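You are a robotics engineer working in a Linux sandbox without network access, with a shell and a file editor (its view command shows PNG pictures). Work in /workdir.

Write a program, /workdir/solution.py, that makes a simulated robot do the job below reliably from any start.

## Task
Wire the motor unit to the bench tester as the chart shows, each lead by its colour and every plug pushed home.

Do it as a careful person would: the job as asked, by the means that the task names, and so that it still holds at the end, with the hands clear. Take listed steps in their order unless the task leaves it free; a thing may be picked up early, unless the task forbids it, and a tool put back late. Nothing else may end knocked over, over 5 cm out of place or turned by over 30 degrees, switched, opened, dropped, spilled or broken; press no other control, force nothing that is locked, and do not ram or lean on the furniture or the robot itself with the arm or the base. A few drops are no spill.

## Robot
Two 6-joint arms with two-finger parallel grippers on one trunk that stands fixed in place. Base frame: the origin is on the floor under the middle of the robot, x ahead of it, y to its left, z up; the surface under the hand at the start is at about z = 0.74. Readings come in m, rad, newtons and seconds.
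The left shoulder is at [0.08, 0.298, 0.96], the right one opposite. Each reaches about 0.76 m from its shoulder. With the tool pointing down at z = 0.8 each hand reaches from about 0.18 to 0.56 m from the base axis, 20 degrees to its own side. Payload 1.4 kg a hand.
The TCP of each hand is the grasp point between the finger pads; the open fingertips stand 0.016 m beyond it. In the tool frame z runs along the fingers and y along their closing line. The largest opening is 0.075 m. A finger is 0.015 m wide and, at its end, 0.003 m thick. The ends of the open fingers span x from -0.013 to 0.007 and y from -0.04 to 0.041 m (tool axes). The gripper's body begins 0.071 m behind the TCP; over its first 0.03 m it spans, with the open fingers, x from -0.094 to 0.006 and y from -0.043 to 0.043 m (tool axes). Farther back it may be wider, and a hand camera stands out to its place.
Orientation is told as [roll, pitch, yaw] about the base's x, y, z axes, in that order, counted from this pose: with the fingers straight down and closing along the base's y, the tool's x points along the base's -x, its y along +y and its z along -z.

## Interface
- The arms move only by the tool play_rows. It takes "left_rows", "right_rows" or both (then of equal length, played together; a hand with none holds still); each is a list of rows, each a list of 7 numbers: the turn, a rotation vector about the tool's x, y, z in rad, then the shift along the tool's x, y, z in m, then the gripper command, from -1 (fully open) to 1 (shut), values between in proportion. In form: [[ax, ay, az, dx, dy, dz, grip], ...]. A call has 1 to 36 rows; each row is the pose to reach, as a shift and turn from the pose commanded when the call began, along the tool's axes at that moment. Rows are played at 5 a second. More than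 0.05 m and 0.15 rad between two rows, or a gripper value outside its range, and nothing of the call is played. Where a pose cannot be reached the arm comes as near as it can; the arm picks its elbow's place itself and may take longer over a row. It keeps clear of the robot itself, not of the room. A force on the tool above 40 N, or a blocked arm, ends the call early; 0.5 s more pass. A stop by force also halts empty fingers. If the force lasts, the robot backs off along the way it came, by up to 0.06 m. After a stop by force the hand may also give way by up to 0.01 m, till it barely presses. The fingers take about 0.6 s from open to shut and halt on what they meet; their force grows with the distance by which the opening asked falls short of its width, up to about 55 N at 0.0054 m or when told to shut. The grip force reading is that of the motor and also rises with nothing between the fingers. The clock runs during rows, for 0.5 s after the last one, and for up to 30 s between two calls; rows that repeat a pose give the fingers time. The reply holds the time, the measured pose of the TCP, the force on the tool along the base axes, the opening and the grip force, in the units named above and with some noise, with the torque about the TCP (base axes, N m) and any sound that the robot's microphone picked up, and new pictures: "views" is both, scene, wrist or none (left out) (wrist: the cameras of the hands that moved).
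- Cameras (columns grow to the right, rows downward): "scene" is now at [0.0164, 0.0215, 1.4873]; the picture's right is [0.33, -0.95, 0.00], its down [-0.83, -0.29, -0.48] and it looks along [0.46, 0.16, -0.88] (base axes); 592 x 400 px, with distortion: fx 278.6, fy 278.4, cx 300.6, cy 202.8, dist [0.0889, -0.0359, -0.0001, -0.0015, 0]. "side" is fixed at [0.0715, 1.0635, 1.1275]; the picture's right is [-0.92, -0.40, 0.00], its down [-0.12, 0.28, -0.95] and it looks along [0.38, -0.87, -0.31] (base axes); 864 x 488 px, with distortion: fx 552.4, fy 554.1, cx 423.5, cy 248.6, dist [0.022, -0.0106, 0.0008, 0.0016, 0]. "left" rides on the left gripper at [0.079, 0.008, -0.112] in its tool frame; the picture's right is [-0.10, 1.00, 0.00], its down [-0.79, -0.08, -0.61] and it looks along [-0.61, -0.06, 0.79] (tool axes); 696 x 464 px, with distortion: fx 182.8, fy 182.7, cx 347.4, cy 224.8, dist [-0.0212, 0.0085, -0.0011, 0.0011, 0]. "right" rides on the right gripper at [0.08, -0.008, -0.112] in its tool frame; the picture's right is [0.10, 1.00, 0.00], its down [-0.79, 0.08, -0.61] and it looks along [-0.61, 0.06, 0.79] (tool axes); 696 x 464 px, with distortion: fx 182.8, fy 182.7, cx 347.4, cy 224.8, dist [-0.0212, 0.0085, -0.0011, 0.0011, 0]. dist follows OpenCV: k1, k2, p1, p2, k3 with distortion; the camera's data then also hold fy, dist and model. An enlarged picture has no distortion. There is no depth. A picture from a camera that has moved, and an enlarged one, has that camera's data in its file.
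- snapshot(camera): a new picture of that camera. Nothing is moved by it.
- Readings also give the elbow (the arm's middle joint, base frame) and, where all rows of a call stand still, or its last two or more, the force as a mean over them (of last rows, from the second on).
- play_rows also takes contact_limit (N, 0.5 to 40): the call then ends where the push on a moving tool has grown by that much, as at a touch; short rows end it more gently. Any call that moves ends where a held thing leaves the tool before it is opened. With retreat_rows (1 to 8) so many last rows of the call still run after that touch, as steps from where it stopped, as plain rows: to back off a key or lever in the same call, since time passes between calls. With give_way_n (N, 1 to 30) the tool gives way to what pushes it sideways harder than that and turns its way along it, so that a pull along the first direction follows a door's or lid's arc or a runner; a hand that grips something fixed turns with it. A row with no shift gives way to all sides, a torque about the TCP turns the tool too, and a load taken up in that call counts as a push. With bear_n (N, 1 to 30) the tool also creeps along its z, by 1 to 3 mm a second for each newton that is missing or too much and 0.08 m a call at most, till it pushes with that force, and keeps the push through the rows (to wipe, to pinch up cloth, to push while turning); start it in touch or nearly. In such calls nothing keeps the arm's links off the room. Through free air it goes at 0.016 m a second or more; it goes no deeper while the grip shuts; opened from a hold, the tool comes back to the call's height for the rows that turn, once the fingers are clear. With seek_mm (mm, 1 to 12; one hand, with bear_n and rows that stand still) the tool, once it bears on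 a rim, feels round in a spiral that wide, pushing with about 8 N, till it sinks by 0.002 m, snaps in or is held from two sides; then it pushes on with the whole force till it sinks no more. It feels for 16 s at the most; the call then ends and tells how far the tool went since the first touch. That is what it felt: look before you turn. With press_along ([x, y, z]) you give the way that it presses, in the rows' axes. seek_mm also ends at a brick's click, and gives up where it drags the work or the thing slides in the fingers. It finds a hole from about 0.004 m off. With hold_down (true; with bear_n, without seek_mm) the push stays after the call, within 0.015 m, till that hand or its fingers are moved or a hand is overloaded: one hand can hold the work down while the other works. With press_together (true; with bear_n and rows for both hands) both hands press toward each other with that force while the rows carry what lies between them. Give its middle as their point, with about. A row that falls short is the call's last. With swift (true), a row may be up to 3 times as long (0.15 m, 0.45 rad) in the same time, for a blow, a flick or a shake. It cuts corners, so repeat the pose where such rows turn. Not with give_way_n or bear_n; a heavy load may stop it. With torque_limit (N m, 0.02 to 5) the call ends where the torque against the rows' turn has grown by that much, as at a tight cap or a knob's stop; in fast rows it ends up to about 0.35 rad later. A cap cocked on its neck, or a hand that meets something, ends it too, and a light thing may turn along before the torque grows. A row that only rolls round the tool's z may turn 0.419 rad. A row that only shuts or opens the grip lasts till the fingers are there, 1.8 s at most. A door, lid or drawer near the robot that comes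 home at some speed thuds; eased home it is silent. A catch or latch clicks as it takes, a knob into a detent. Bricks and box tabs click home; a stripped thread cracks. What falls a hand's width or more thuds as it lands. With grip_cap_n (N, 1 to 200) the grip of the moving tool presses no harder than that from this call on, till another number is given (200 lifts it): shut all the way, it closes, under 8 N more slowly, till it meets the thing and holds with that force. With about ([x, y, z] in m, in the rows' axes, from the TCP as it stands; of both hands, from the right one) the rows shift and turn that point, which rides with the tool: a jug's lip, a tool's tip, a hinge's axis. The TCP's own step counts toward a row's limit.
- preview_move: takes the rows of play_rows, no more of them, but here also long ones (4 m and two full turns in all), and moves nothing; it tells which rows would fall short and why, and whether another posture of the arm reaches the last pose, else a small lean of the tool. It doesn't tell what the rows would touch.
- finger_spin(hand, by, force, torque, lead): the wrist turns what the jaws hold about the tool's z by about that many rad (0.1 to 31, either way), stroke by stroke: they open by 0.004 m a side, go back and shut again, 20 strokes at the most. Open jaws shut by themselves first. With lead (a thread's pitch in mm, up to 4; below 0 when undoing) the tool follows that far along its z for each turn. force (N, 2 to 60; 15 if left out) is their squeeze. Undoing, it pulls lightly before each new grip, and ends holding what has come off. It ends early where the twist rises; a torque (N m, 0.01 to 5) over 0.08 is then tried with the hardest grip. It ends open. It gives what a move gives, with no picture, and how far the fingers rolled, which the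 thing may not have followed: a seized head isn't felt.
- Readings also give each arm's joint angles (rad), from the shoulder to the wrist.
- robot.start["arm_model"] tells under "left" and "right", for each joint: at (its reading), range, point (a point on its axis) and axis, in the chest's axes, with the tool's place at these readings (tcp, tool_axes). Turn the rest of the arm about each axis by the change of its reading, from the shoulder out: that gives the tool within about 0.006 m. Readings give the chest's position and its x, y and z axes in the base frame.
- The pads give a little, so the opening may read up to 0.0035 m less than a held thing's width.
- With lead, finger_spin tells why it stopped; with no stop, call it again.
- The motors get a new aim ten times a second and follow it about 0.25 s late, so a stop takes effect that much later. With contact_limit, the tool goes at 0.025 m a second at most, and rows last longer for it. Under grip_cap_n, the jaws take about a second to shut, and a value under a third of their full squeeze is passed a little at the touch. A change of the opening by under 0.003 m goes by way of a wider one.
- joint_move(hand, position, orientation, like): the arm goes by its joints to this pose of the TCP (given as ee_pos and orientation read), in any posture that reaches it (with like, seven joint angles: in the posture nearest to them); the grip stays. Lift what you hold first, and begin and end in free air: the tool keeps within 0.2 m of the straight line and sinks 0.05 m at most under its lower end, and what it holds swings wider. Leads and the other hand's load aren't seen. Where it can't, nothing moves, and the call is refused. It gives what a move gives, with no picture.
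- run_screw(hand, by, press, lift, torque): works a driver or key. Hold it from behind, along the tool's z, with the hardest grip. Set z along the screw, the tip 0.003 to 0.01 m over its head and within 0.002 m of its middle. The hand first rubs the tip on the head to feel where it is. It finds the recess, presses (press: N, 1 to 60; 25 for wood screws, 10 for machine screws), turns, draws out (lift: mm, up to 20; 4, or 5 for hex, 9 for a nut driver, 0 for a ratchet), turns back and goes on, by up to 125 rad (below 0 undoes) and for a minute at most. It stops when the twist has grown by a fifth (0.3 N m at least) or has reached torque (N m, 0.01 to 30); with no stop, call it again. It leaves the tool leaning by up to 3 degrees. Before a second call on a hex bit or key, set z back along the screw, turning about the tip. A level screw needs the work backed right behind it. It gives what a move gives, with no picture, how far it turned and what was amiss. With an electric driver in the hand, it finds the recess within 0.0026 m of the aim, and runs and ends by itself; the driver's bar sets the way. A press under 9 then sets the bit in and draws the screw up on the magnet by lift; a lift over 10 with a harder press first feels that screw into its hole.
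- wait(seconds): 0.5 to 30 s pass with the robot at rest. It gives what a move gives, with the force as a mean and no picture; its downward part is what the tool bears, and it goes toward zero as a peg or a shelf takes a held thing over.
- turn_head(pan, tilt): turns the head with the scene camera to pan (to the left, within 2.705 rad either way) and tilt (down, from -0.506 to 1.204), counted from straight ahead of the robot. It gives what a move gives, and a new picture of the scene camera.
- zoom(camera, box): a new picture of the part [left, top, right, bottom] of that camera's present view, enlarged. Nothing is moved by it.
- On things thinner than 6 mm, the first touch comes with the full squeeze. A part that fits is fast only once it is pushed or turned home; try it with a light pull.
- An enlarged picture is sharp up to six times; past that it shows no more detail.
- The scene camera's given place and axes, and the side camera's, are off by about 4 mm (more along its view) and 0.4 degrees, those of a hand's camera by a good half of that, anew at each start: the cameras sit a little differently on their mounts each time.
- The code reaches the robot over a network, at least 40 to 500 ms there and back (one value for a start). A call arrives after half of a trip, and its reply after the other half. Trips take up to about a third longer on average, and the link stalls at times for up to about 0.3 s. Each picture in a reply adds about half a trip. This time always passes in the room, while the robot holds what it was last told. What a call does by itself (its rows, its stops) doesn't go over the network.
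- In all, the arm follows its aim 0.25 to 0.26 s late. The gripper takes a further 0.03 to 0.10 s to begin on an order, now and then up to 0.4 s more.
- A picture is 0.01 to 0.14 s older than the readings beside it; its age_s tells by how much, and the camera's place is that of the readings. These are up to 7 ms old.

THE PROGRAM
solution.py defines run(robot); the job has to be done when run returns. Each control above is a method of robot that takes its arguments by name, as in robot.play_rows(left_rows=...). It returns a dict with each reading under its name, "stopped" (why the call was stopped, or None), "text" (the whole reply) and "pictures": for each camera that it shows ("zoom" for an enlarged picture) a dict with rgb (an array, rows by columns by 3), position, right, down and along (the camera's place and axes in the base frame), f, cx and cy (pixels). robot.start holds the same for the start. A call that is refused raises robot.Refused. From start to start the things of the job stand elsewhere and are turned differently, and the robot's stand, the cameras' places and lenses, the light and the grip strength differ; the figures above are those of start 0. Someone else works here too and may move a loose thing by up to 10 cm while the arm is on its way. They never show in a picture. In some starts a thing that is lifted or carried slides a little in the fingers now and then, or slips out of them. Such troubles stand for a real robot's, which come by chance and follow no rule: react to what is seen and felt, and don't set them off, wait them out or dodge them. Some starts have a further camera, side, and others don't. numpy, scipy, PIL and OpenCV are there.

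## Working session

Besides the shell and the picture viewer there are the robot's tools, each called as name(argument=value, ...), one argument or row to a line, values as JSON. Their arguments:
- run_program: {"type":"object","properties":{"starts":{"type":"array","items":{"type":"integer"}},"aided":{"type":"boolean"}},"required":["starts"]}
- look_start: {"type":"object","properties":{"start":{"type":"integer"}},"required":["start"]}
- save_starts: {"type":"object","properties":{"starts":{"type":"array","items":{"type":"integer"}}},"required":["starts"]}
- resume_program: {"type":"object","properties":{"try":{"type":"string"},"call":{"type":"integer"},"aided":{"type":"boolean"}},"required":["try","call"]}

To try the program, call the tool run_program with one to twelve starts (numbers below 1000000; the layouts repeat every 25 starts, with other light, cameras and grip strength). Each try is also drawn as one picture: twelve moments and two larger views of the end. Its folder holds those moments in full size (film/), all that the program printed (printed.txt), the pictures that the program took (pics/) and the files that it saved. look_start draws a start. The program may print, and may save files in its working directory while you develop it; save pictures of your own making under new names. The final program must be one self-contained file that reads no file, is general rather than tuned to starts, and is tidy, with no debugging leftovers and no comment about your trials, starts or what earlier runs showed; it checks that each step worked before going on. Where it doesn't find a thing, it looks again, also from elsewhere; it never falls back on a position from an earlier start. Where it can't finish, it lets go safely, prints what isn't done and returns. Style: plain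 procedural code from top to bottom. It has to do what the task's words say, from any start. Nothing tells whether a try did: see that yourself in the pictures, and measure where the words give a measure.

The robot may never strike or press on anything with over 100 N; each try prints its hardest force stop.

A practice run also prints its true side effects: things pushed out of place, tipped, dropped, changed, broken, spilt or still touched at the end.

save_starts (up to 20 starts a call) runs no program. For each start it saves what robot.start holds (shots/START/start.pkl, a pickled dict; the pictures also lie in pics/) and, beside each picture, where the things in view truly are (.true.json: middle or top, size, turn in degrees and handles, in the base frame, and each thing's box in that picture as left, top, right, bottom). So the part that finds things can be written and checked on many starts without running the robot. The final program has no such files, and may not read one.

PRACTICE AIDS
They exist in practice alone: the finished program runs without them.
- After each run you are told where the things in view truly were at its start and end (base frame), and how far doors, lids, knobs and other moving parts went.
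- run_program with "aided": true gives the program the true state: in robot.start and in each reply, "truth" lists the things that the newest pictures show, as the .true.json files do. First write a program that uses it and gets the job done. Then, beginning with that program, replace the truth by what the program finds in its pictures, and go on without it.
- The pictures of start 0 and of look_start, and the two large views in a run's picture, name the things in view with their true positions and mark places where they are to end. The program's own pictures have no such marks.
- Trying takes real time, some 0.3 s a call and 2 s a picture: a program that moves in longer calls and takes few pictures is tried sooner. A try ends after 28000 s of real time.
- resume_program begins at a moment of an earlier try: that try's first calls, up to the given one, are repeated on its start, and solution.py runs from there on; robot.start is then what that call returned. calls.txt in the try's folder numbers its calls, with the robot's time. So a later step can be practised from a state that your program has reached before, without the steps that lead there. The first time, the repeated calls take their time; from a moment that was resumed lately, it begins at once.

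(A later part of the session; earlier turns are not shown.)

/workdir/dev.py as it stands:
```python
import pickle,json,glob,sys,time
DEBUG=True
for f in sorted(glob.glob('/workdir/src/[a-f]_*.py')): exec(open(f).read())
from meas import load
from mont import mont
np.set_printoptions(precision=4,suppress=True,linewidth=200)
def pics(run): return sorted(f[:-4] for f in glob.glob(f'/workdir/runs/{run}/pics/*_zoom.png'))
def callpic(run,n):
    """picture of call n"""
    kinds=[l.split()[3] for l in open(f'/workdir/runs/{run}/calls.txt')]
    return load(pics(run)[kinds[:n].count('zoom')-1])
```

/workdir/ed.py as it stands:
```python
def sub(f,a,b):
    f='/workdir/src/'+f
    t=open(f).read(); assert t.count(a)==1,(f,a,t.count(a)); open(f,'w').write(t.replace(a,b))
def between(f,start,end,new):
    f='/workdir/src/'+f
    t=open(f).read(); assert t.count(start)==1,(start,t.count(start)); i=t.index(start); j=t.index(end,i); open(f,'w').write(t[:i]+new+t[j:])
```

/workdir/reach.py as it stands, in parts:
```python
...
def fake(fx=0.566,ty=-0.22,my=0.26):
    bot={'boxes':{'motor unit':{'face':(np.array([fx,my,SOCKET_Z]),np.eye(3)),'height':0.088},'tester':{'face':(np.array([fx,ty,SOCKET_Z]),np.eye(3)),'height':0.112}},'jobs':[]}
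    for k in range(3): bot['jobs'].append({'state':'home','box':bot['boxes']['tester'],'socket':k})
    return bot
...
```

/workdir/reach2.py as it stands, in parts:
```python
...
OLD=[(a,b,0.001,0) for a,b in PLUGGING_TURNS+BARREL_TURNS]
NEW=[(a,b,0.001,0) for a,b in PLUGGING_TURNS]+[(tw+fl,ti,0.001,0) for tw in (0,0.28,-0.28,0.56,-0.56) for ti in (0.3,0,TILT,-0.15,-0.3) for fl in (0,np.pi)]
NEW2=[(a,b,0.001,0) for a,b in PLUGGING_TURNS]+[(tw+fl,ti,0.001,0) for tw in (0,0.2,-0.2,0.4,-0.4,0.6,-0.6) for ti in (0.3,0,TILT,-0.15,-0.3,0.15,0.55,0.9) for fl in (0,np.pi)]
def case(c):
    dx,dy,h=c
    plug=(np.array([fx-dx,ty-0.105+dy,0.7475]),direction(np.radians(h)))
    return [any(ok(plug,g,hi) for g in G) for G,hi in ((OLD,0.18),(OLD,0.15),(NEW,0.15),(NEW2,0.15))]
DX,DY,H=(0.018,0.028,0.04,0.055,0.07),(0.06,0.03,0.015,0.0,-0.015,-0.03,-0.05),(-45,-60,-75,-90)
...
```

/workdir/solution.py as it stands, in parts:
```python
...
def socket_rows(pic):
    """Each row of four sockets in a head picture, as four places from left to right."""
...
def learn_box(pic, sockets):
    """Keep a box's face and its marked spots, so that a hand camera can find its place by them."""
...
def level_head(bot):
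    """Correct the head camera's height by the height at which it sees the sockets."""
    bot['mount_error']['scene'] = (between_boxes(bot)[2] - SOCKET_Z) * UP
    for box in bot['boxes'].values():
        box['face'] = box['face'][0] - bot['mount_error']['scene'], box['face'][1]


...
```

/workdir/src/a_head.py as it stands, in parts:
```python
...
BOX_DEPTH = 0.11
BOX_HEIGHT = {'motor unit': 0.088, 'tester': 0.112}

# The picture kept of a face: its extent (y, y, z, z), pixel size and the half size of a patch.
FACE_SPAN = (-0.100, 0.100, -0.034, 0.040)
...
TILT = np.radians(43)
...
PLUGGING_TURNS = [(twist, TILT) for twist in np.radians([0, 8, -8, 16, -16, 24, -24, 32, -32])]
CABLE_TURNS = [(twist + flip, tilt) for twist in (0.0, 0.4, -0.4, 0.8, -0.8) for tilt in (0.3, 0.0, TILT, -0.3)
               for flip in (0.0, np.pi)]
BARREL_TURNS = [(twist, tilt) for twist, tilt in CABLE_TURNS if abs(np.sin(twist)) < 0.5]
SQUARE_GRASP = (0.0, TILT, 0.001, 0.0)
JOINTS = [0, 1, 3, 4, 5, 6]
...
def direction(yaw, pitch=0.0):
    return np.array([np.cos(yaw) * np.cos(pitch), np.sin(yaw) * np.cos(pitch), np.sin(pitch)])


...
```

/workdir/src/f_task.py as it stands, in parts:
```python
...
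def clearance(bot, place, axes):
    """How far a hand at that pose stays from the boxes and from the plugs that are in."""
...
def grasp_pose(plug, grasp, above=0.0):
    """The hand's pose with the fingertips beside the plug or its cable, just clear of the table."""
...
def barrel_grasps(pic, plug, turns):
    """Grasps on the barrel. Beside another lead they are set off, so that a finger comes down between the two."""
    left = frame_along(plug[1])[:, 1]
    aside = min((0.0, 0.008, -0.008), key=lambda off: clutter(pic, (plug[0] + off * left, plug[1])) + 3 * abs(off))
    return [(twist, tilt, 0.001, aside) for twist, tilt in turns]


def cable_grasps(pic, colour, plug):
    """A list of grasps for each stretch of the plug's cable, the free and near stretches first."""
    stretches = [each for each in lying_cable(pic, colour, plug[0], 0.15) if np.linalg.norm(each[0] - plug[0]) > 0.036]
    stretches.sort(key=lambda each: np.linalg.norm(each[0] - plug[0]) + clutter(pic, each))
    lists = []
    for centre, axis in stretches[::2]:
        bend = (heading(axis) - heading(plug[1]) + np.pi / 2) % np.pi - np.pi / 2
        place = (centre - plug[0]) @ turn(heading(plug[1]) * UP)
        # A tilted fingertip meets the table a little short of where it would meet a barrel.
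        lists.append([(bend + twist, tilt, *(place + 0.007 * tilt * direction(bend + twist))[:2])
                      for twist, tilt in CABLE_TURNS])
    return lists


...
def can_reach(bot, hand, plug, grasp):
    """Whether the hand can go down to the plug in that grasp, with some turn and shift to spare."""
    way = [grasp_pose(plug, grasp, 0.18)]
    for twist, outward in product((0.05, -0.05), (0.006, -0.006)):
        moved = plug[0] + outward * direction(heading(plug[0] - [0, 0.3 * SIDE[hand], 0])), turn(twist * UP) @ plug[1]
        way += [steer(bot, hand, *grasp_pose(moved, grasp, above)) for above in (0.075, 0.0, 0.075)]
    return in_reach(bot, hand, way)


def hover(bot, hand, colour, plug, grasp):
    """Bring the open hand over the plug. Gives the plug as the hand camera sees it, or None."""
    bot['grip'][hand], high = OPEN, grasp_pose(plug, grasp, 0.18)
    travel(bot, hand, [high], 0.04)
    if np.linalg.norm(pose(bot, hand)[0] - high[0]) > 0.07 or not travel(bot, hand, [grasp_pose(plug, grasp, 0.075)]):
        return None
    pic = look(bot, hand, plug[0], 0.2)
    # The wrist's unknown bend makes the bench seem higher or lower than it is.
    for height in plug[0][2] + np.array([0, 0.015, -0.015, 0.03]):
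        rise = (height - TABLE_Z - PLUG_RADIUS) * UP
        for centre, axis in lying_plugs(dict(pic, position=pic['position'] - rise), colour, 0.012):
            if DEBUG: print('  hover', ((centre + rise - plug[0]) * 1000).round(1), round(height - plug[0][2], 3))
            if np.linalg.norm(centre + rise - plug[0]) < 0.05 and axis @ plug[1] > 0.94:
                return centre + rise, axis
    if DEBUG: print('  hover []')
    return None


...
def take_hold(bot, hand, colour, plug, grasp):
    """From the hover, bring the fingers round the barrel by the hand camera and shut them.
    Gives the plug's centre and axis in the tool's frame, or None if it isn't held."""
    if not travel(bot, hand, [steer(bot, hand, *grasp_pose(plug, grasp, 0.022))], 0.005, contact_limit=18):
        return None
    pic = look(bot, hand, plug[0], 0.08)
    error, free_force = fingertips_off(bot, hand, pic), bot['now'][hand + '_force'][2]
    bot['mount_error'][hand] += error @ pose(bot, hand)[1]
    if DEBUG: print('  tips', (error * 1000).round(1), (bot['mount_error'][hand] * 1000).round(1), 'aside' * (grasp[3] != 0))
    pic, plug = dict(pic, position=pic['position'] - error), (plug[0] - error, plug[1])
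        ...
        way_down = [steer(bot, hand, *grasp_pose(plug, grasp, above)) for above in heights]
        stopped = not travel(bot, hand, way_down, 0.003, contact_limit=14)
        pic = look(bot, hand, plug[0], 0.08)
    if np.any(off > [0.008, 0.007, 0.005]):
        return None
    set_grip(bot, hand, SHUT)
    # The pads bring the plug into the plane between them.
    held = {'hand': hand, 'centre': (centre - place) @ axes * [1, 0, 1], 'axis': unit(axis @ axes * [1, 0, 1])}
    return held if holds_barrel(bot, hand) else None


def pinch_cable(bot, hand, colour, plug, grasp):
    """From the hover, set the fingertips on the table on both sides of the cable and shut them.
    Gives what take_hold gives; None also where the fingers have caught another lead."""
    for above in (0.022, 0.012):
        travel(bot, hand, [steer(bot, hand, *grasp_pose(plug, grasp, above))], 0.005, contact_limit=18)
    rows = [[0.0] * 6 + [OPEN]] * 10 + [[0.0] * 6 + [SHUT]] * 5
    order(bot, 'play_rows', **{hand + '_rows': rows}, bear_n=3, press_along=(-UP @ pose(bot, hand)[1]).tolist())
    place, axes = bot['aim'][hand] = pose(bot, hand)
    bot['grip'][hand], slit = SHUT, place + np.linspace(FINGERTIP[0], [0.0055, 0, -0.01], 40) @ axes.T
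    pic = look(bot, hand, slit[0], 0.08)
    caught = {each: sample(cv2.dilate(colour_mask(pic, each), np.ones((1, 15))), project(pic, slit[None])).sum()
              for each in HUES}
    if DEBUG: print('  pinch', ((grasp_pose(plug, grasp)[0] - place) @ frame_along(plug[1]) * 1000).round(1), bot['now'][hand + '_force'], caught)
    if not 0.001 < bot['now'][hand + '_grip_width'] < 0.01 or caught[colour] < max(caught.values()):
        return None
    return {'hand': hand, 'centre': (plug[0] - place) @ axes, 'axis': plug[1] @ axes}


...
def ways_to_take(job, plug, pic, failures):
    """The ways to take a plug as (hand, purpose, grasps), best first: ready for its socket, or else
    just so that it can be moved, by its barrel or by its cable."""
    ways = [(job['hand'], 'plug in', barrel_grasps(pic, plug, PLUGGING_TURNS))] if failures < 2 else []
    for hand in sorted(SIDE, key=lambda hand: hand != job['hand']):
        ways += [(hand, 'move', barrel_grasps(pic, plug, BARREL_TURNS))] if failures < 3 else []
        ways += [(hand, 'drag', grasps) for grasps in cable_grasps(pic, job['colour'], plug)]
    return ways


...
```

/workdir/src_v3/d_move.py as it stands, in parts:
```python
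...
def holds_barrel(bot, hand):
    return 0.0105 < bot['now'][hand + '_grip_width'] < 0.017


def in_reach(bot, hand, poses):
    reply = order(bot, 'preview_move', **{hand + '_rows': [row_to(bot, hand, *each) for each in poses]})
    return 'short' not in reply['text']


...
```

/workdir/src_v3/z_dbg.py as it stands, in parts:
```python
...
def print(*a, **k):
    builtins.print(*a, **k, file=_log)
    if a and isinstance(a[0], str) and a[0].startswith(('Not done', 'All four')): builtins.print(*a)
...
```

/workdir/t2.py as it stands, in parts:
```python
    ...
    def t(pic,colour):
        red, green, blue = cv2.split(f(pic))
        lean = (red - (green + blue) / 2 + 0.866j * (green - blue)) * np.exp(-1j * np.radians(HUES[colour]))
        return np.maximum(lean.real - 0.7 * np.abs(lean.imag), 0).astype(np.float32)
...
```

```bash
cd /workdir && for r in runs/02[346]_*; do awk -v r=$r '/CABLE/{c=$0; f=1} /^===/ && !/CABLE/{f=0} f && /grasp is/{g=$0} f && /hover/{h=$0} f && /pinch/{p=$0} f && /width/{print r; print c; print g; print h; print p; print $0}' $r/log.txt | cut -c1-120; done; sed -i 's/0.15,0.55,0.9)/0.15,0.55)/' reach2.py; OMP_NUM_THREADS=1 python3 reach2.py 0.566 -0.22 | tail -6;  OMP_NUM_THREADS=1 python3 reach2.py 0.516 -0.12 | tail -6
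```

```text
runs/023_start1005
=== 329 s tester yellow try 1 CABLE right 20
  grasp is right [0.7  0.75] [ 0.5126 -0.3141  0.7475] -61.0 dist 0.034 clutter 0.0

  pinch [  0.6   0.9 -13. ] width 0.0 [-2.6, 0.2, 5.6]
  pinch [  0.6   0.9 -13. ] width 0.0 [-2.6, 0.2, 5.6]
runs/023_start1005
=== 353 s tester yellow try 2 CABLE right 18
  grasp is right [0.35 0.75] [ 0.5106 -0.3012  0.7475] -73.0 dist 0.049 clutter 0.0

  pinch [ 5.8  2.7 -4. ] width 0.0018 [-1.1, 1.4, 6.9]
  pinch [ 5.8  2.7 -4. ] width 0.0018 [-1.1, 1.4, 6.9]
runs/023_start1017
=== 244 s motor unit red try 1 CABLE left 21
  grasp is left [-0.35  0.75] [0.5175 0.3581 0.7475] 43.0 dist 0.057 clutter 0.06

  pinch [ 1.7  2.5 10.8] width 0.0018 [-4.1, 0.0, 6.9]
  pinch [ 1.7  2.5 10.8] width 0.0018 [-4.1, 0.0, 6.9]
runs/023_start1017
=== 273 s motor unit yellow try 1 CABLE left 15
  grasp is left [-0.7   0.75] [0.5195 0.3581 0.7475] 65.0 dist 0.037 clutter 0.0

  pinch [ 4.4 -4.4 11.4] width 0.0 [-2.6, 0.3, 3.6]
  pinch [ 4.4 -4.4 11.4] width 0.0 [-2.6, 0.3, 3.6]
runs/023_start1017
=== 296 s motor unit yellow try 2 CABLE left 13
  grasp is left [-0.7   0.75] [0.5119 0.3371 0.7475] 74.0 dist 0.059 clutter 0.006

  pinch [ 4.4 -3.9 10.9] width 0.0 [-7.5, -1.9, 12.0]
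  pinch [ 4.4 -3.9 10.9] width 0.0 [-7.5, -1.9, 12.0]
runs/023_start1017
=== 319 s motor unit yellow try 3 CABLE left 11
  grasp is left [-0.7   0.75] [0.5067 0.2659 0.7475] 89.0 dist 0.126 clutter 0.124

  pinch [4.3 0.4 5.5] width 0.0003 [-2.1, -0.4, 5.8]
  pinch [4.3 0.4 5.5] width 0.0003 [-2.1, -0.4, 5.8]
runs/023_start1017
=== 347 s motor unit yellow try 4 CABLE left 16
  grasp is left [-0.7   0.75] [0.5211 0.3461 0.7475] 70.0 dist 0.045 clutter 0.0

  pinch [ 5.  -3.9 11.5] width 0.0 [-7.9, -2.0, 11.7]
  pinch [ 5.  -3.9 11.5] width 0.0 [-7.9, -2.0, 11.7]
runs/023_start1017
=== 501 s motor unit yellow try 5 CABLE left 12
  grasp is left [-0.7   0.75] [0.5165 0.276  0.7475] 81.0 dist 0.083 clutter 0.0

  pinch [ 3.8 -0.8  4.8] width 0.0 [-0.2, -0.7, 4.0]
  pinch [ 3.8 -0.8  4.8] width 0.0 [-0.2, -0.7, 4.0]
runs/023_start1017
=== 525 s motor unit yellow try 6 CABLE left 13
  grasp is left [-0.35  0.75] [0.5121 0.1703 0.7475] 80.0 dist 0.187 clutter 0.0

  pinch [ 3.8  0.9 -2.5] width 0.0 [-4.1, 1.5, 5.7]
  pinch [ 3.8  0.9 -2.5] width 0.0 [-4.1, 1.5, 5.7]
runs/023_start1017
=== 549 s motor unit yellow try 7 CABLE left 14
  grasp is left [-0.7   0.75] [0.512  0.2882 0.7475] 76.0 dist 0.077 clutter 0.055

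  pinch [ 3.3 -0.9  8.7] width 0.0029 [-0.6, -2.3, 4.0]
  pinch [ 3.3 -0.9  8.7] width 0.0029 [-0.6, -2.3, 4.0]
runs/023_start1017
=== 580 s motor unit yellow try 8 CABLE left 16
  grasp is left [-0.7   0.75] [0.5113 0.2862 0.7475] 76.0 dist 0.079 clutter 0.01

  pinch [ 3.7 -5.5  9.7] width 0.0 [-10.4, 0.3, 10.7]
  pinch [ 3.7 -5.5  9.7] width 0.0 [-10.4, 0.3, 10.7]
runs/023_start1017
=== 647 s motor unit yellow try 9 CABLE left 12
  grasp is left [-0.35  0.75] [0.5028 0.1803 0.7475] 79.0 dist 0.184 clutter 0.0

  pinch [ 5.5 -2.4  1. ] width 0.0 [-0.4, -0.6, 3.6]
  pinch [ 5.5 -2.4  1. ] width 0.0 [-0.4, -0.6, 3.6]
runs/023_start1017
=== 670 s motor unit yellow try 10 CABLE left 21
  grasp is left [-0.7   0.75] [0.5234 0.2886 0.7475] 84.0 dist 0.069 clutter 0.0

  pinch [ 5.4  2.3 -1.6] width 0.0026 [-1.9, -0.3, 4.8]
  pinch [ 5.4  2.3 -1.6] width 0.0026 [-1.9, -0.3, 4.8]
runs/023_start1017
=== 702 s motor unit yellow try 11 CABLE left 25
  grasp is left [-0.7   0.75] [0.5246 0.2862 0.7475] 78.0 dist 0.073 clutter 0.0

  pinch [ 4.4 -3.8  8.6] width 0.0 [-1.4, -1.0, 4.5]
  pinch [ 4.4 -3.8  8.6] width 0.0 [-1.4, -1.0, 4.5]
runs/023_start1017
=== 725 s motor unit yellow try 12 CABLE left 21
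  grasp is left [-0.7   0.75] [0.5212 0.2647 0.7475] 82.0 dist 0.094 clutter 0.03

  pinch [ 2.6 -2.   8.4] width 0.0 [-6.0, -1.2, 7.9]
  pinch [ 2.6 -2.   8.4] width 0.0 [-6.0, -1.2, 7.9]
runs/024_start1005
=== 333 s tester yellow try 1 CABLE dist 0.032 right
  grasp is right [ 0.8    0.75  -0.028  0.005]
  #198   hover [ 3.9 -0.1 12.6] 0.0
  #203   pinch [-2.6 -1.7 -1.1] [-2.9, 0.5, 8.5] {'red': np.uint64(0), 'yellow': np.uint64(5), 'green': np.uint64(0), 'b
  width 0.0 44.0 [-2.9, 0.5, 8.5] WRONG
runs/024_start1005
=== 358 s tester yellow try 2 CABLE dist 0.038 right
  grasp is right [ 0.344  0.75  -0.033  0.002]
  #213   hover [ 4.4  0.2 10.3] 0.0
  #218   pinch [2.1 0.1 1.1] [-1.5, 1.2, 1.4] {'red': np.uint64(0), 'yellow': np.uint64(17), 'green': np.uint64(0), 'blu
  width 0.0019 57.2 [-1.5, 1.2, 1.4] 
runs/024_start1016
=== 387 s tester yellow try 1 CABLE dist 0.035 right
  grasp is right [-0.777 -0.3   -0.036  0.002]
  #209   hover []

  width 0.0306 0.0 [-3.3, 0.3, 1.9] WRONG
runs/024_start1016
=== 404 s tester yellow try 2 CABLE dist 0.035 right
  grasp is right [-0.398 -0.3   -0.037  0.002]
  #217   hover [ 1.8  5.4 -2.7] 0.0
  #222   pinch [2.7 2.3 2.5] [-1.4, -1.6, 6.6] {'red': np.uint64(0), 'yellow': np.uint64(40), 'green': np.uint64(0), 'bl
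  width 0.0028 60.2 [-1.4, -1.6, 6.6] 
runs/024_start1017
=== 270 s motor unit red try 1 CABLE dist 0.031 left
  grasp is left [-0.402  0.75  -0.026 -0.002]
  #161   hover [-10.9 -10.6 -11.2] 0.0
  #166   pinch [ 2.6 -1.5 -0.4] [-0.8, 0.0, -0.3] {'red': np.uint64(27), 'yellow': np.uint64(0), 'green': np.uint64(0), 
  width 0.0022 56.1 [-0.8, 0.0, -0.3] 
runs/026_start1030
=== 321 s tester yellow try 1 CABLE dist 0.045 right
  grasp is right [ 0.299  0.75  -0.04   0.002]
  #197   hover [4.8 1.6 7. ] 0.0
  #202   pinch [1.8 0.3 0.8] [-5.4, 1.1, 7.0] {'red': np.uint64(0), 'yellow': np.uint64(34), 'green': np.uint64(0), 'blu
  width 0.0019 57.0 [-5.4, 1.1, 7.0] 
runs/026_start1042
=== 369 s tester yellow try 1 CABLE dist 0.038 right
  grasp is right [-0.799 -0.3   -0.039  0.002]
  #195   hover [-4.9 -1.7 -1.7] 0.0
  #200   pinch [ 1.4 -3.3  0.2] [-4.2, 0.8, 6.5] {'red': np.uint64(0), 'yellow': np.uint64(2), 'green': np.uint64(0), 'b
  width 0.0 43.5 [-4.2, 0.8, 6.5] WRONG
set 3 0.7071428571428572
0.018 ....  ....  ....  ...+  ..++  ..++  ++++
0.028 ....  ....  ...+  ..++  .+++  .+++  ++++
0.04 ...+  +..+  +.++  ++++  ++++  ++++  ++++
0.055 .+++  ++++  ++++  ++++  ++++  ++++  ++++
0.07 ++++  ++++  ++++  ++++  ++++  ++++  ++++
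set 3 0.7285714285714285
0.018 ....  ....  ....  ...+  ++++  ++++  ++++
0.028 ....  ....  ....  ..++  ++++  ++++  ++++
0.04 ....  +...  +.++  ++++  ++++  ++++  ++++
0.055 .+++  ++++  ++++  ++++  ++++  ++++  ++++
0.07 ++++  ++++  ++++  ++++  ++++  ++++  ++++
```

```bash
cd /workdir && cat > ty.py <<'EOF'
import glob,re,numpy as np
for r in sorted(glob.glob('runs/02[0-246]_*')):
    try:t=open(r+'/log.txt').read()
    except: continue
    m=re.search(r'tester \[ *(\S+) +(\S+) ',t)
    if not m: continue
    fx,ty=float(m[1]),float(m[2])
    f=re.findall(r'found tester yellow \[ *(\S+) +(\S+) +\S+\] (\S+)',t)
    if not f: continue
    x,y,h=map(float,f[0])
    i=t.index('tester yellow try 1'); seg=t[i:]; g=re.search(r'grasp is (\w+) \[([^\]]*)\]',seg)
    hd=re.findall(r'=== .*',seg[:g.start()])
    print(r[5:],int(r.split('start')[1])%25,'fx %.3f dx %3.0f dy %4.0f h %4.0f'%(fx,(fx-x)*1e3,(y-ty+0.105)*1e3,h),g[2],hd[-1][-30:] if hd else '')
EOF
python3 ty.py
```

```text
020_start105 5 fx 0.569 dx  38 dy  -14 h  -59  0.8   0.75 -0.03 tester yellow try 1 None right
020_start117 17 fx 0.559 dx  28 dy   -7 h  -56  0.8   0.75 -0.03 tester yellow try 1 None right
020_start142 17 fx 0.569 dx  27 dy  -15 h  -61 -0.8  -0.3  -0.03 tester yellow try 1 None right
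020_start153 3 fx 0.516 dx  37 dy  -25 h  -56 -0.4 -0.3  0.  tester yellow try 1 None right
020_start160 10 fx 0.521 dx  38 dy  -17 h  -60 -0.4 -0.3  0.  tester yellow try 1 None right
020_start170 20 fx 0.462 dx  37 dy  -21 h  -58 -0.4 -0.3  0.  tester yellow try 1 None right
021_start1000 0 fx 0.513 dx  36 dy  -27 h  -57 -0.4  0.   0.  tester yellow try 1 None right
021_start1001 1 fx 0.525 dx  23 dy  -74 h  -65 0.14 0.75 0.   
021_start1002 2 fx 0.463 dx  35 dy  -22 h  -61 -0.4 -0.3  0.  tester yellow try 1 None right
021_start1003 3 fx 0.518 dx  36 dy  -15 h  -64 -0.4 -0.3  0.  tester yellow try 1 None right
021_start1004 4 fx 0.462 dx  67 dy    2 h  -59 0.   0.75 0.   
021_start1005 5 fx 0.565 dx  37 dy  -19 h  -60  0.8   0.75 -0.03 tester yellow try 1 None right
021_start1006 6 fx 0.467 dx  40 dy   -0 h  -61  0.8   0.75 -0.03 tester yellow try 1 None right
021_start1007 7 fx 0.507 dx  38 dy  -25 h  -56 -0.4 -0.3  0.  tester yellow try 1 None right
021_start1008 8 fx 0.469 dx  34 dy  -22 h  -59 -0.4 -0.3  0.  tester yellow try 1 None right
021_start1009 9 fx 0.514 dx  38 dy  -24 h  -57 -0.4 -0.3  0.  tester yellow try 1 None right
021_start1010 10 fx 0.524 dx  38 dy  -22 h  -58 -0.4 -0.3  0.  tester yellow try 1 None right
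021_start1011 11 fx 0.465 dx  38 dy  -20 h  -58 -0.4 -0.3  0.  tester yellow try 1 None right
022_start1012 12 fx 0.509 dx  38 dy  -19 h  -59 -0.4 -0.3  0.  tester yellow try 1 None right
022_start1013 13 fx 0.518 dx   3 dy  -79 h  -62 0.28 0.75 0.   
022_start1014 14 fx 0.469 dx  34 dy  -29 h  -54  0.  -0.3  0.  tester yellow try 1 None right
022_start1015 15 fx 0.512 dx  41 dy  -18 h  -59 -0.4 -0.3  0.  tester yellow try 1 None right
022_start1016 16 fx 0.458 dx  37 dy   27 h  -70 -0.8  -0.3  -0.03 tester yellow try 1 None right
022_start1018 18 fx 0.512 dx  40 dy  -20 h  -61 -0.4 -0.3  0.  tester yellow try 1 None right
022_start1019 19 fx 0.518 dx  38 dy  -26 h  -58 -0.4  0.   0.  tester yellow try 1 None right
022_start1020 20 fx 0.464 dx  38 dy  -10 h  -62 -0.4 -0.3  0.  tester yellow try 1 None right
022_start1021 21 fx 0.463 dx   9 dy  -73 h  -64 0.28 0.75 0.   
022_start1022 22 fx 0.466 dx  10 dy  -41 h  -58 0. 0. 0. tester yellow try 1 None right
022_start1023 23 fx 0.465 dx  37 dy  -20 h  -61 -0.4 -0.3  0.  tester yellow try 1 None right
024_start1005 5 fx 0.565 dx  38 dy  -18 h  -58  0.8    0.75  -0.028  0.005 w try 1 CABLE dist 0.032 right
024_start1016 16 fx 0.458 dx  38 dy   26 h  -70 -0.777 -0.3   -0.036  0.002 w try 1 CABLE dist 0.035 right
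024_start1017 17 fx 0.571 dx  20 dy  -45 h  -57 0.559 0.75  0.001 0.    
026_start1024 24 fx 0.513 dx  35 dy  -19 h  -60 -0.4   -0.3    0.001  0.    tester yellow try 1 None right
026_start1025 0 fx 0.514 dx  37 dy  -28 h  -58 -0.4    0.     0.001  0.    tester yellow try 1 None right
026_start1026 1 fx 0.506 dx  18 dy  -79 h  -65 0.14  0.75  0.001 0.    
026_start1027 2 fx 0.462 dx  37 dy  -21 h  -58 -0.4   -0.3    0.001  0.    tester yellow try 1 None right
026_start1028 3 fx 0.515 dx  38 dy  -25 h  -58 -0.4    0.     0.001  0.    tester yellow try 1 None right
026_start1029 4 fx 0.470 dx  65 dy    0 h  -59 0.    0.75  0.001 0.    
026_start1030 5 fx 0.565 dx  37 dy  -25 h  -56  0.299  0.75  -0.04   0.002 w try 1 CABLE dist 0.045 right
026_start1031 6 fx 0.468 dx  39 dy   -1 h  -62 -0.4   -0.3    0.001  0.    tester yellow try 1 None right
026_start1032 7 fx 0.517 dx  38 dy  -25 h  -56 -0.4    0.     0.001  0.    tester yellow try 1 None right
026_start1033 8 fx 0.461 dx  40 dy  -17 h  -62 -0.4   -0.3    0.001  0.    tester yellow try 1 None right
026_start1034 9 fx 0.520 dx  39 dy  -25 h  -58 -0.4   -0.3    0.001  0.    tester yellow try 1 None right
026_start1042 17 fx 0.566 dx  28 dy  -19 h  -63 -0.799 -0.3   -0.039  0.002 w try 1 CABLE dist 0.038 right
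```

```bash
cd /workdir && cat > reach3.py <<'EOF'
src=open('reach.py').read().split("if __name__")[0]; exec(src)
for n in (3,2,0):
  bot=fake(); bot['jobs']=bot['jobs'][:n]
  for dx,dy,h in ((37,-20,-59),(37,-28,-62),(27,-15,-61),(26,-46,-61)):
    plug=(np.array([0.566-dx/1e3,-0.325+dy/1e3,0.7475]),direction(np.radians(h)))
    print(n,dx,dy,h,[round(1e3*min(clearance(bot,*grasp_pose(plug,(np.radians(t),TILT,0.001,0),ab)) for ab in (0,0.03,0.06))) for t in (0,8,16,24,32,40,48)])
EOF
python3 reach3.py
```

```text
3 37 -20 -59 [0, 0, 0, 0, 0, 2, 6]
3 37 -28 -62 [4, 4, 4, 3, 4, 1, 5]
3 27 -15 -61 [0, 0, 0, 0, 0, 0, 0]
3 26 -46 -61 [3, 6, 9, 10, 10, 10, 9]
2 37 -20 -59 [0, 0, 0, 0, 0, 2, 6]
2 37 -28 -62 [4, 4, 4, 3, 4, 1, 5]
2 27 -15 -61 [0, 0, 0, 0, 0, 0, 0]
2 26 -46 -61 [3, 6, 9, 10, 10, 10, 9]
0 37 -20 -59 [0, 0, 0, 0, 0, 2, 6]
0 37 -28 -62 [4, 4, 4, 3, 4, 1, 5]
0 27 -15 -61 [0, 0, 0, 0, 0, 0, 0]
0 26 -46 -61 [3, 6, 9, 10, 10, 10, 9]
```

```bash
cd /workdir && for r in 020_start105 020_start117 020_start142 021_start1005 021_start1006 022_start1016; do echo "## $r"; awk '/tester yellow try 1 None right/{f=1} /carry/{if(f)exit} f{print}' runs/$r/log.txt | grep -v 'preview\|gaps' | cut -c1-130 | head -14; done; grep -n 'CABLE\|along' src_v3/*.py | head -30
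```

```text
## 020_start105
=== 365 s tester yellow try 1 None right
  grasp is right [ 0.8   0.75 -0.03]
  #202   hover [ 0.1  7.5 12.8] 0.0
  #205   tips [-0.1  1.2 -0. ] [ 1.4  0.7 -0.9]
  grasp [  2.    0.7 -21.7] [-57.    1.4] fit 0.82 F [2.2, 0.7, 0.1]
  #207   grasp [ 0.8 -0.9  0. ] [-57.1   1.5] fit 0.55 F [-2.8, 0.6, 3.6]
  width 0.0022 57.0 [-3.0, 1.3, 2.5]
  lay at [ 0.4636 -0.4264  0.7475] -40.0 1.0
  #215 found tester yellow [ 0.4793 -0.4055  0.7476] -41.0 clutter 0.0
=== 398 s tester yellow try 2  right
  grasp is right [0.   0.75 0.  ]
  #219   hover [0.  2.  9.5] 0.0
  #222   tips [0. 0. 0.] [ 1.4  0.7 -0.9]
  grasp [  2.3  -2.4 -21.2] [-39.    2.6] fit 0.88 F [-0.7, 0.7, 2.2]
## 020_start117
=== 373 s tester yellow try 1 None right
  grasp is right [ 0.8   0.75 -0.03]
  #229   hover [ 2.6 12.7 -8. ] 0.0
  #232   tips [ 0.5 -0.  -0.1] [-2.3  2.4  0.1]
  grasp [  5.9   4.8 -21.9] [-58.7  -3.5] fit 0.78 F [-3.7, -0.2, 2.7]
  #234   grasp [ 2.6 -0.  -1.3] [-59.3  -3.1] fit 0.63 F [-5.2, 0.0, 5.2]
  width 0.002 55.8 [-0.2, -0.5, 2.4]
  lay at [ 0.4539 -0.4291  0.7475] -40.0 1.0
  #242 found tester yellow [ 0.467  -0.4067  0.7475] -51.0 clutter 0.0
=== 401 s tester yellow try 2  right
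  grasp is right [0.   0.75 0.  ]
  #246   hover [ 8.  10.8 -6. ] 0.0
  #249   tips [0. 0. 0.] [-2.3  2.4  0.1]
  grasp [  4.6  -1.4 -21.4] [-53.8  -1.5] fit 0.89 F [-0.2, 0.6, 1.3]
## 020_start142
=== 394 s tester yellow try 1 None right
  grasp is right [-0.8  -0.3  -0.03]
  #249   hover [-6.7 -8.9 -2.3] 0.0
  #252   tips [ 0.1 -0.8 -0.3] [ 2.1  1.  -1.4]
  grasp [  0.8   1.9 -19.6] [-65.3  -1. ] fit 0.0 F [0.3, -0.2, 1.9]
  width 0.0308 0.0 [0.3, -0.2, 1.9]
  #256 found tester yellow [ 0.5418 -0.3331  0.7475] -61.0 clutter 0.0
=== 411 s tester yellow try 2  right
=== 411 s tester yellow try 2 None right
  grasp is right [ 0.8   0.75 -0.03]
  #266   hover [-7.5 -4.9 -8.7] 0.0
  #269   tips [-0.5 -0.3 -0.7] [ 2.8  0.5 -1.2]
  grasp [  8.7   6.  -21.6] [-64.3  -3.2] fit 0.78 F [-0.4, 0.2, 1.7]
  #271   grasp [ 1.9 -0.6 -0.8] [-64.3  -3. ] fit 0.59 F [-7.2, 1.2, 8.9]
## 021_start1005
=== 339 s tester yellow try 1 None right
  grasp is right [ 0.8   0.75 -0.03]
  #203   hover [ 3.2  0.8 13.2] 0.0
  #206   tips [0.3 0.3 0. ] [ 1.5  1.5 -0.5]
  grasp [  3.2   1.7 -21.9] [-58.6   1.3] fit 0.82 F [-2.4, 0.4, 1.9]
  #208   grasp [-0.4 -2.4 -1. ] [-59.1   1.6] fit 0.55 F [-3.2, -0.6, 1.7]
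  width 0.0019 57.4 [-0.7, 0.7, 1.0]
  lay at [ 0.4603 -0.4193  0.7475] -40.0 1.0
  #216 found tester yellow [ 0.4733 -0.3988  0.7475] -43.0 clutter 0.0
=== 369 s tester yellow try 2  right
  grasp is right [0.   0.75 0.  ]
  #220   hover [ 2.6 -3.2  9. ] 0.0
  #223   tips [0. 0. 0.] [ 1.5  1.5 -0.5]
  grasp [  1.7  -2.3 -20.5] [-41.8   2.5] fit 0.89 F [2.2, 0.4, 1.3]
## 021_start1006
=== 347 s tester yellow try 1 None right
  grasp is right [ 0.8   0.75 -0.03]
  #225   hover [-4.   6.   0.7] 0.0
  #228   tips [-0.8  0.9  0.2] [ 0.9 -1.5  0.6]
  grasp [  3.8   4.7 -21.7] [-60.1   0.3] fit 0.74 F [-2.0, -1.2, 2.2]
  #230   grasp [ 0.7 -1.  -0.8] [-60.3   0.5] fit 0.58 F [-1.1, 1.4, 3.3]
  width 0.0021 57.9 [-0.8, -0.4, 2.0]
  lay at [ 0.3622 -0.2743  0.7475] -40.0 1.0
  #238 found tester yellow [ 0.3766 -0.2542  0.7476] -43.0 clutter 0.0
=== 377 s tester yellow try 2  right
  grasp is right [0.   0.75 0.  ]
  #242   hover [-4.8  3.6 -0.6] 0.0
  #245   tips [0. 0. 0.] [ 0.9 -1.5  0.6]
  grasp [  5.7   1.7 -20.2] [-41.6  -0.3] fit 0.9 F [-0.1, 1.9, 0.9]
## 022_start1016
=== 408 s tester yellow try 1 None right
  grasp is right [-0.8  -0.3  -0.03]
  #221   hover [ 2.2  5.8 -3.9] 0.0
  grasp is right [-0.4   0.   -0.03]
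  #226   hover [-0.1 -2.5  2.7] 0.0
  #229   tips [0. 0. 0.] [ 2.6 -0.2 -1.4]
  grasp [ -0.5   1.7 -23.1] [-69.9  -0.9] fit 0.56 F [0.3, 0.6, 2.0]
  #231   grasp [-1.2  0.3 -1.6] [-69.5  -0.2] fit 0.46 F [-0.6, -0.5, 1.4]
  #233   grasp [-0.5  0.5 -0.5] [-69.5  -0.1] fit 0.45 F [-3.5, -1.8, 4.1]
  width 0.0022 59.7 [-3.2, -1.8, 2.7]
  lay at [ 0.3534 -0.3727  0.7475] -40.0 1.0
  #241 found tester yellow [ 0.3451 -0.3752  0.7476] -40.0 clutter 0.0
=== 451 s tester yellow try 2  right
  grasp is right [0.   0.75 0.  ]
src_v3/a_head.py:22:# A plug: outlines as (place along the axis from the barrel's middle, radius); the pin leads.
src_v3/a_head.py:29:# Where else a plug may be, as (along, across, up, pitch) from where it is expected.
src_v3/a_head.py:61:# A grasp: the hand's twist against the plug, its tilt, and the place along the plug.
src_v3/a_head.py:63:MAKESHIFT_GRASPS = [(twist + flip, tilt, along)
src_v3/a_head.py:64:                    for along, twists in ((0.0, (0.0, 0.4, -0.4)), (-0.034, (0.0, 0.4, -0.4, 0.8, -0.8)))
src_v3/a_head.py:94:def frame_along(axis):
src_v3/a_head.py:116:    depth = np.maximum(points @ pic['along'], 1e-3)
src_v3/a_head.py:125:    return unit(x * pic['right'] + y * pic['down'] + pic['along'])
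src_v3/a_head.py:134:    return pic['f'] / np.maximum((points - pic['position']) @ pic['along'], 0.02)
src_v3/b_plug.py:8:    circle = np.column_stack([np.cos(angles), np.sin(angles)]) @ frame_along(axis)[:, 1:].T
src_v3/b_plug.py:22:def along_outline(sides, count):
src_v3/b_plug.py:32:    """From each pixel, the nearby place along its normal where the colour ends."""
src_v3/b_plug.py:45:    (along, across, up, yaw, pitch). Gives centre, axis and the part of the outline that fits."""
src_v3/b_plug.py:46:    tinted, frame = tint(pic, colour), frame_along(axis)
src_v3/b_plug.py:68:        pixels, normals = along_outline(outline(pic, middle, forward, BARREL), 120)
src_v3/b_plug.py:77:        pixels, normals = along_outline(outline(pic, middle, forward, SLEEVE), 40)
src_v3/b_plug.py:89:    fits, frame = [fit_plug(pic, colour, centre, axis, doubt, held)], frame_along(axis)
src_v3/b_plug.py:99:    frames = np.array([frame_along(direction(yaw)) for yaw in np.radians(np.arange(0, 360, 10))])
src_v3/c_face.py:63:        axes = frame_along(unit(np.cross(sockets[0] - sockets[3], UP)))
src_v3/d_move.py:14:        bot['mount'][hand] = np.array([view['position'] - place, view['right'], view['down'], view['along']]) @ axes
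src_v3/d_move.py:133:        offset, view['right'], view['down'], view['along'] = bot['mount'][camera] @ axes.T
src_v3/e_survey.py:91:    return sample(pic['others'], project(pic, plug[0] - 0.004 * UP + ground @ frame_along(plug[1]).T)).mean()
src_v3/f_task.py:29:    (centre, axis), (twist, tilt, along) = plug, grasp
src_v3/f_task.py:32:    place = centre + along * axis - FINGER_REACH * np.sin(tilt) * direction(yaw) + (rise + above) * UP
src_v3/f_task.py:98:        off = np.abs((grasp_pose(plug, grasp)[0] - place) @ frame_along(axis))
src_v3/f_task.py:100:        if DEBUG: print('  grasp', ((grasp_pose(plug, grasp)[0] - place) @ frame_along(axis) * 1000).round(1), np.degrees([heading(axis), np.arcsin(axis[2])]).round(1), 'fit', round(fit, 2), 'F', bot['now'][hand + '_force'])
```

```bash
cd /workdir && python3 - <<'EOF'
t=open('reach2.py').read()
t=t.replace("def case(c):","""NEW=[(a,b,0.001,0) for a,b in PLUGGING_TURNS]+[(tw+fl,ti,0.001,0) for tw in (0,0.2,-0.2,0.4,-0.4,0.56,-0.56) for ti in (0.3,0,TILT,-0.3,-0.15) for fl in (0,np.pi)]
NEW2=NEW+[(tw,TILT,-0.034,0) for tw in (0,0.4,-0.4,0.8,-0.8)]
NEW3=NEW+[(tw,TILT,-0.034,0) for tw in (0,0.4,-0.4,0.8,-0.8,1.0,-1.0)]
def case(c):""").replace("((OLD,0.18),(OLD,0.15),(NEW,0.15),(NEW2,0.15))","((NEW,0.18),(NEW,0.15),(NEW2,0.15),(NEW3,0.15))")
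open('reach2.py','w').write(t)
EOF
OMP_NUM_THREADS=1 python3 reach2.py 0.566 -0.22
```

```text
set 0 0.6785714285714286
0.018 ....  ....  ....  ...+  ..++  ...+  ++++
0.028 ....  ....  ...+  ..++  ..++  ..++  ++++
0.04 ...+  +..+  +.++  +.++  ++++  ++++  ++++
0.055 .+++  ++++  ++++  ++++  ++++  ++++  ++++
0.07 ++++  ++++  ++++  ++++  ++++  ++++  ++++
set 1 0.7
0.018 ....  ....  ....  ...+  ..++  ..++  ++++
0.028 ....  ....  ...+  ..++  .+++  ..++  ++++
0.04 ...+  +..+  +.++  ++++  ++++  ++++  ++++
0.055 .+++  ++++  ++++  ++++  ++++  ++++  ++++
0.07 ++++  ++++  ++++  ++++  ++++  ++++  ++++
set 2 0.8428571428571429
0.018 +...  ....  +...  +..+  +.++  +.++  ++++
0.028 ++..  +...  +..+  ++++  ++++  ++++  ++++
0.04 ++++  ++.+  ++++  ++++  ++++  ++++  ++++
0.055 ++++  ++++  ++++  ++++  ++++  ++++  ++++
0.07 ++++  ++++  ++++  ++++  ++++  ++++  ++++
set 3 0.8642857142857143
0.018 +...  ....  +...  ++.+  ++++  ++++  ++++
0.028 ++..  +...  +..+  ++++  ++++  ++++  ++++
0.04 ++++  ++.+  ++++  ++++  ++++  ++++  ++++
0.055 ++++  ++++  ++++  ++++  ++++  ++++  ++++
0.07 ++++  ++++  ++++  ++++  ++++  ++++  ++++
```

```bash
cd /workdir && cp -r src src_v4 && python3 - <<'EOF'
exec(open('ed.py').read())
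between('a_head.py',"CABLE_TURNS = [","SQUARE_GRASP =",'''MOVING_TURNS = [(twist + flip, tilt) for twist in np.radians([0, 12, -12, 23, -23, 32, -32])
                for tilt in (0.3, 0.0, TILT, -0.3, -0.15) for flip in (0.0, np.pi)]
TAIL_GRASPS = [(twist, TILT, -0.034, 0.0) for twist in (0.0, 0.4, -0.4, 0.8, -0.8)]
''')
sub('f_task.py',"for twist, tilt in CABLE_TURNS])","for twist, tilt in MOVING_TURNS])")
sub('f_task.py',"way = [grasp_pose(plug, grasp, 0.18)]","way = [grasp_pose(plug, grasp, OVER_BOXES)]")
sub('f_task.py',"OPEN, grasp_pose(plug, grasp, 0.18)","OPEN, grasp_pose(plug, grasp, OVER_BOXES)")
sub('a_head.py',"BOX_HEIGHT = {'motor unit': 0.088, 'tester': 0.112}\n","BOX_HEIGHT = {'motor unit': 0.088, 'tester': 0.112}\nOVER_BOXES = 0.15\n")
sub('d_move.py',"def in_reach(","""def holds_cable(bot, hand):
    return 0.001 < bot['now'][hand + '_grip_width'] < 0.01


def in_reach(""")
sub('f_task.py',"if not 0.001 < bot['now'][hand + '_grip_width'] < 0.01 or caught","if not holds_cable(bot, hand) or caught")
sub('f_task.py',"    return held if holds_barrel(bot, hand) else None\n","    return held if holds_barrel(bot, hand) or grasp in TAIL_GRASPS and holds_cable(bot, hand) else None\n")
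sub('f_task.py',"bring the fingers round the barrel by the hand camera and shut them.","bring the fingers round the barrel or its tail by the hand camera and shut them.")
sub('f_task.py',"""        ways += [(hand, 'move', barrel_grasps(pic, plug, BARREL_TURNS))] if failures < 3 else []
""","""        ways += [(hand, 'move', barrel_grasps(pic, plug, MOVING_TURNS))] if failures < 3 else []
        ways += [(hand, 'move', TAIL_GRASPS)] if failures < 4 else []
""")
sub('f_task.py',"just so that it can be moved, by its barrel or by its cable.","just so that it can be moved: by its barrel, by the tail just behind it or by its cable.")
EOF
cat > mkresume.py <<'EOF'
"""python3 mkresume.py RUN: resume shim with the boxes of that run embedded"""
import sys,base64,zlib
exec(open('dev.py').read())
run=sys.argv[1]; boxes={}
log=open(f'runs/{run}/log.txt').read()
import re
for n,name in re.findall(r'#(\d+) (motor unit|tester) \[',log):
    pic=callpic(run,int(n)); box=learn_box(pic,socket_rows(pic)[0])
    boxes[name]=dict(box,height=BOX_HEIGHT[name],by_hand={})
def plain(v):
    if isinstance(v,dict): return {k:plain(x) for k,x in v.items()}
    if isinstance(v,tuple): return tuple(map(plain,v))
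    if isinstance(v,np.ndarray): return ('A',v.dtype.str,v.shape,v.tobytes())
    return float(v)
blob=base64.b64encode(zlib.compress(pickle.dumps(plain(boxes),2))).decode()
open('resume_run.py','w').write(open('resume.py').read()+f'''
import base64, zlib, pickle
BLOB = {blob!r}
def unplain(v):
    if isinstance(v, dict): return {{k: unplain(x) for k, x in v.items()}}
    if isinstance(v, tuple) and v[0] == 'A': return np.frombuffer(v[3], v[1]).reshape(v[2]).copy()
    if isinstance(v, tuple): return tuple(map(unplain, v))
    return v
def find_boxes(bot):
    bot['boxes'] = unplain(pickle.loads(zlib.decompress(base64.b64decode(BLOB))))
    level_head(bot)
    return True
''')
print({k:v['face'][0] for k,v in boxes.items()})
EOF
python3 mkresume.py 026_start1042 && ./build.sh resume_run.py && ls -la solution.py
```

```text
{'motor unit': array([0.5657, 0.2608, 0.7784]), 'tester': array([ 0.5661, -0.2193,  0.7821])}
1270 solution.py
-rw-r--r-- 1 agent agent 949761 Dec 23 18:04 solution.py
```

resume_program(
  try="026_start1042",
  call=203,
)

```text
start 1042: the program ran to its end; ended at 490 s after 63 calls; force stops 0; side effects: none; picture: runs/027_start1042/film.png
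truly, at the start (base frame, m): red lead middle [0.465, 0.018, 0.743]; red plug middle [0.543, 0.351, 0.748], turned -68.0 degrees; red plug middle [0.48, -0.359, 0.747], turned -166.0 degrees; blue lead middle [0.346, 0.009, 0.743]; blue plug middle [0.365, 0.383, 0.747], turned -26.0 degrees; blue plug middle [0.386, -0.364, 0.747], turned -150.0 degrees; yellow lead middle [0.506, 0.002, 0.743]; yellow plug middle [0.53, 0.376, 0.747], turned -27.0 degrees; yellow plug middle [0.54, -0.371, 0.747], turned -151.0 degrees; green lead middle [0.43, 0.1, 0.743]; green plug middle [0.524, 0.461, 0.747], turned -25.0 degrees; green plug middle [0.415, -0.271, 0.747], turned -164.0 degrees
truly, at the end (base frame, m): red lead middle [0.428, 0.033, 0.753]; red plug middle [0.552, 0.332, 0.782], turned -90.0 degrees; red plug middle [0.552, -0.244, 0.782], turned -90.0 degrees; blue lead middle [0.39, 0.037, 0.754]; blue plug middle [0.552, 0.284, 0.782], turned -90.0 degrees; blue plug middle [0.552, -0.148, 0.782], turned -90.0 degrees; yellow lead middle [0.435, -0.033, 0.753]; yellow plug middle [0.552, 0.236, 0.782], turned -91.0 degrees; yellow plug middle [0.552, -0.292, 0.782], turned -89.0 degrees; green lead middle [0.399, 0.011, 0.753]; green plug middle [0.552, 0.188, 0.782], turned -90.0 degrees; green plug middle [0.552, -0.196, 0.782], turned -90.0 degrees; outlet guard middle [0.405, 0.62, 0.77], turned -90.0 degrees
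All four leads are wired as the chart shows.
```

```bash
cd /workdir && grep -v 'check\|face \|held' runs/027_start1042/log.txt | cut -c1-200 | head -50
```

```text
  #7 found tester yellow [ 0.5381 -0.3465  0.7476] -75.0 clutter 0.0
=== 402 s tester yellow try 1  right
  gaps [0. 0. 0. 0. 0. 0. 0. 0. 0.]
=== 402 s tester yellow try 1 None right
  gaps [ 0.  0.  4.  0.  0.  0. 17.  0. 14.  0.  0.  0.  0.  0.  0.  0. 13.  0.  7.  0.  0.  0. 11.  0.  0.  0. 18.  0. 13.  0.  0.  0.  0.  8.  0.  0.  0.  0.  0.  0.  3. 15.  0.  7.  0.  0.  0.  0. 
  0.  0.  0.  0.  0.  0. 10. 15.  0.  7.  0.]
  ! 8 preview_move right hand would fall short: row 1, 2, 3, 4, 5, 7, 8, 10 (row 1: joint 4 at its end (1 is at the shoulder); short by 0.091 m and 0.105 rad; another posture of the arm reaches the la
  ! 9 preview_move right hand would fall short: row 1, 2 (row 1: joint 4 at its end (1 is at the shoulder); short by 0.037 m and 0.035 rad; another posture of the arm reaches the last pose)
  ! 10 preview_move right hand would fall short: row 1, 2, 3, 4, 5, 6, 7, 8, 9, 10, 11, 12, 13 (row 1: joint 4 at its end (1 is at the shoulder); short by 0.126 m and 0.14 rad; no clear posture reache
  ! 11 preview_move right hand would fall short: row 1, 2 (row 1: joint 4 at its end (1 is at the shoulder); short by 0.043 m and 0.052 rad; another posture of the arm reaches the last pose)
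  ! 12 preview_move right hand would fall short: row 1 (row 1: joint 4 at its end (1 is at the shoulder); short by 0.01 m and 0.017 rad; another posture of the arm reaches the last pose)
  grasp is right [-0.401 -0.3    0.001  0.   ]
  #16   hover [-2.9  0.2 -2.3] 0.0
  #19   tips [ 0.4  0.3 -1. ] [0.1 0.3 1.1] 
  grasp [  1.8   3.5 -20.9] [-78.5   0.2] fit 0.88 F [0.5, -0.6, 0.0]
  #21   grasp [-1.6 -0.2 -1.7] [-78.6  -1.4] fit 0.87 F [-0.7, 0.0, 0.3]
  #23   grasp [ 2.1 -1.3  1. ] [-78.7  -2.1] fit 0.88 F [-5.2, 2.0, 0.5]
  width 0.0129 56.2 [-3.0, 0.2, 1.8] 
  ! 25 preview_move right hand would fall short: row 2, 3, 4 (row 2: joint 4 at its end (1 is at the shoulder); short by 0.032 m and 0.332 rad; no clear posture reaches the last pose from here; it doe
  lay at [ 0.4611 -0.4193  0.7475] -40.0 0.6
  ! 31 play_rows right hand out of reach, approached as far as the arm can: row 3 (row 3: joint 4 at its end (1 is at the shoulder); short by 0.012 m and 0.0 rad)
  ! 32 play_rows right hand out of reach, approached as far as the arm can: row 1 (row 1: joint 4 at its end (1 is at the shoulder); short by 0.01 m and 0.0 rad)
  #34 found tester yellow [ 0.4645 -0.4084  0.7476] -69.0 clutter 0.0
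=== 441 s tester yellow try 2  right
  gaps [82. 87. 74. 90. 54. 89. 31. 87.  9.]
  grasp is right [0.    0.75  0.001 0.   ]
  #38   hover [ 0.8 -1.7 -5. ] 0.0
  #41   tips [0. 0. 0.] [0.1 0.3 1.1] 
  grasp [  8.1  -0.  -20.4] [-72.8  -0.6] fit 0.89 F [-3.4, -1.1, 2.1]
  #43   grasp [-0.  -0.1 -1.4] [-72.8  -0.4] fit 0.83 F [1.1, 0.3, 1.2]
  width 0.0126 56.1 [2.6, 0.6, 2.3] 
=== 458 s tester yellow try 2 carry
    tip [-42.8  -1.6  12.4] [2.3 2.6]
    tip [-9.6  1.4 -1.5] [1.1 0.3]
    tip [-4.   0.3 -0.2] [ 0.2 -0. ]
    tip [ 5.  0. -0.] [ 0.1 -0.3]
  ! 53 play_rows heard: snap
    home heard: snap [-16.0, 0.3, 8.0]
All four leads are wired as the chart shows.
```

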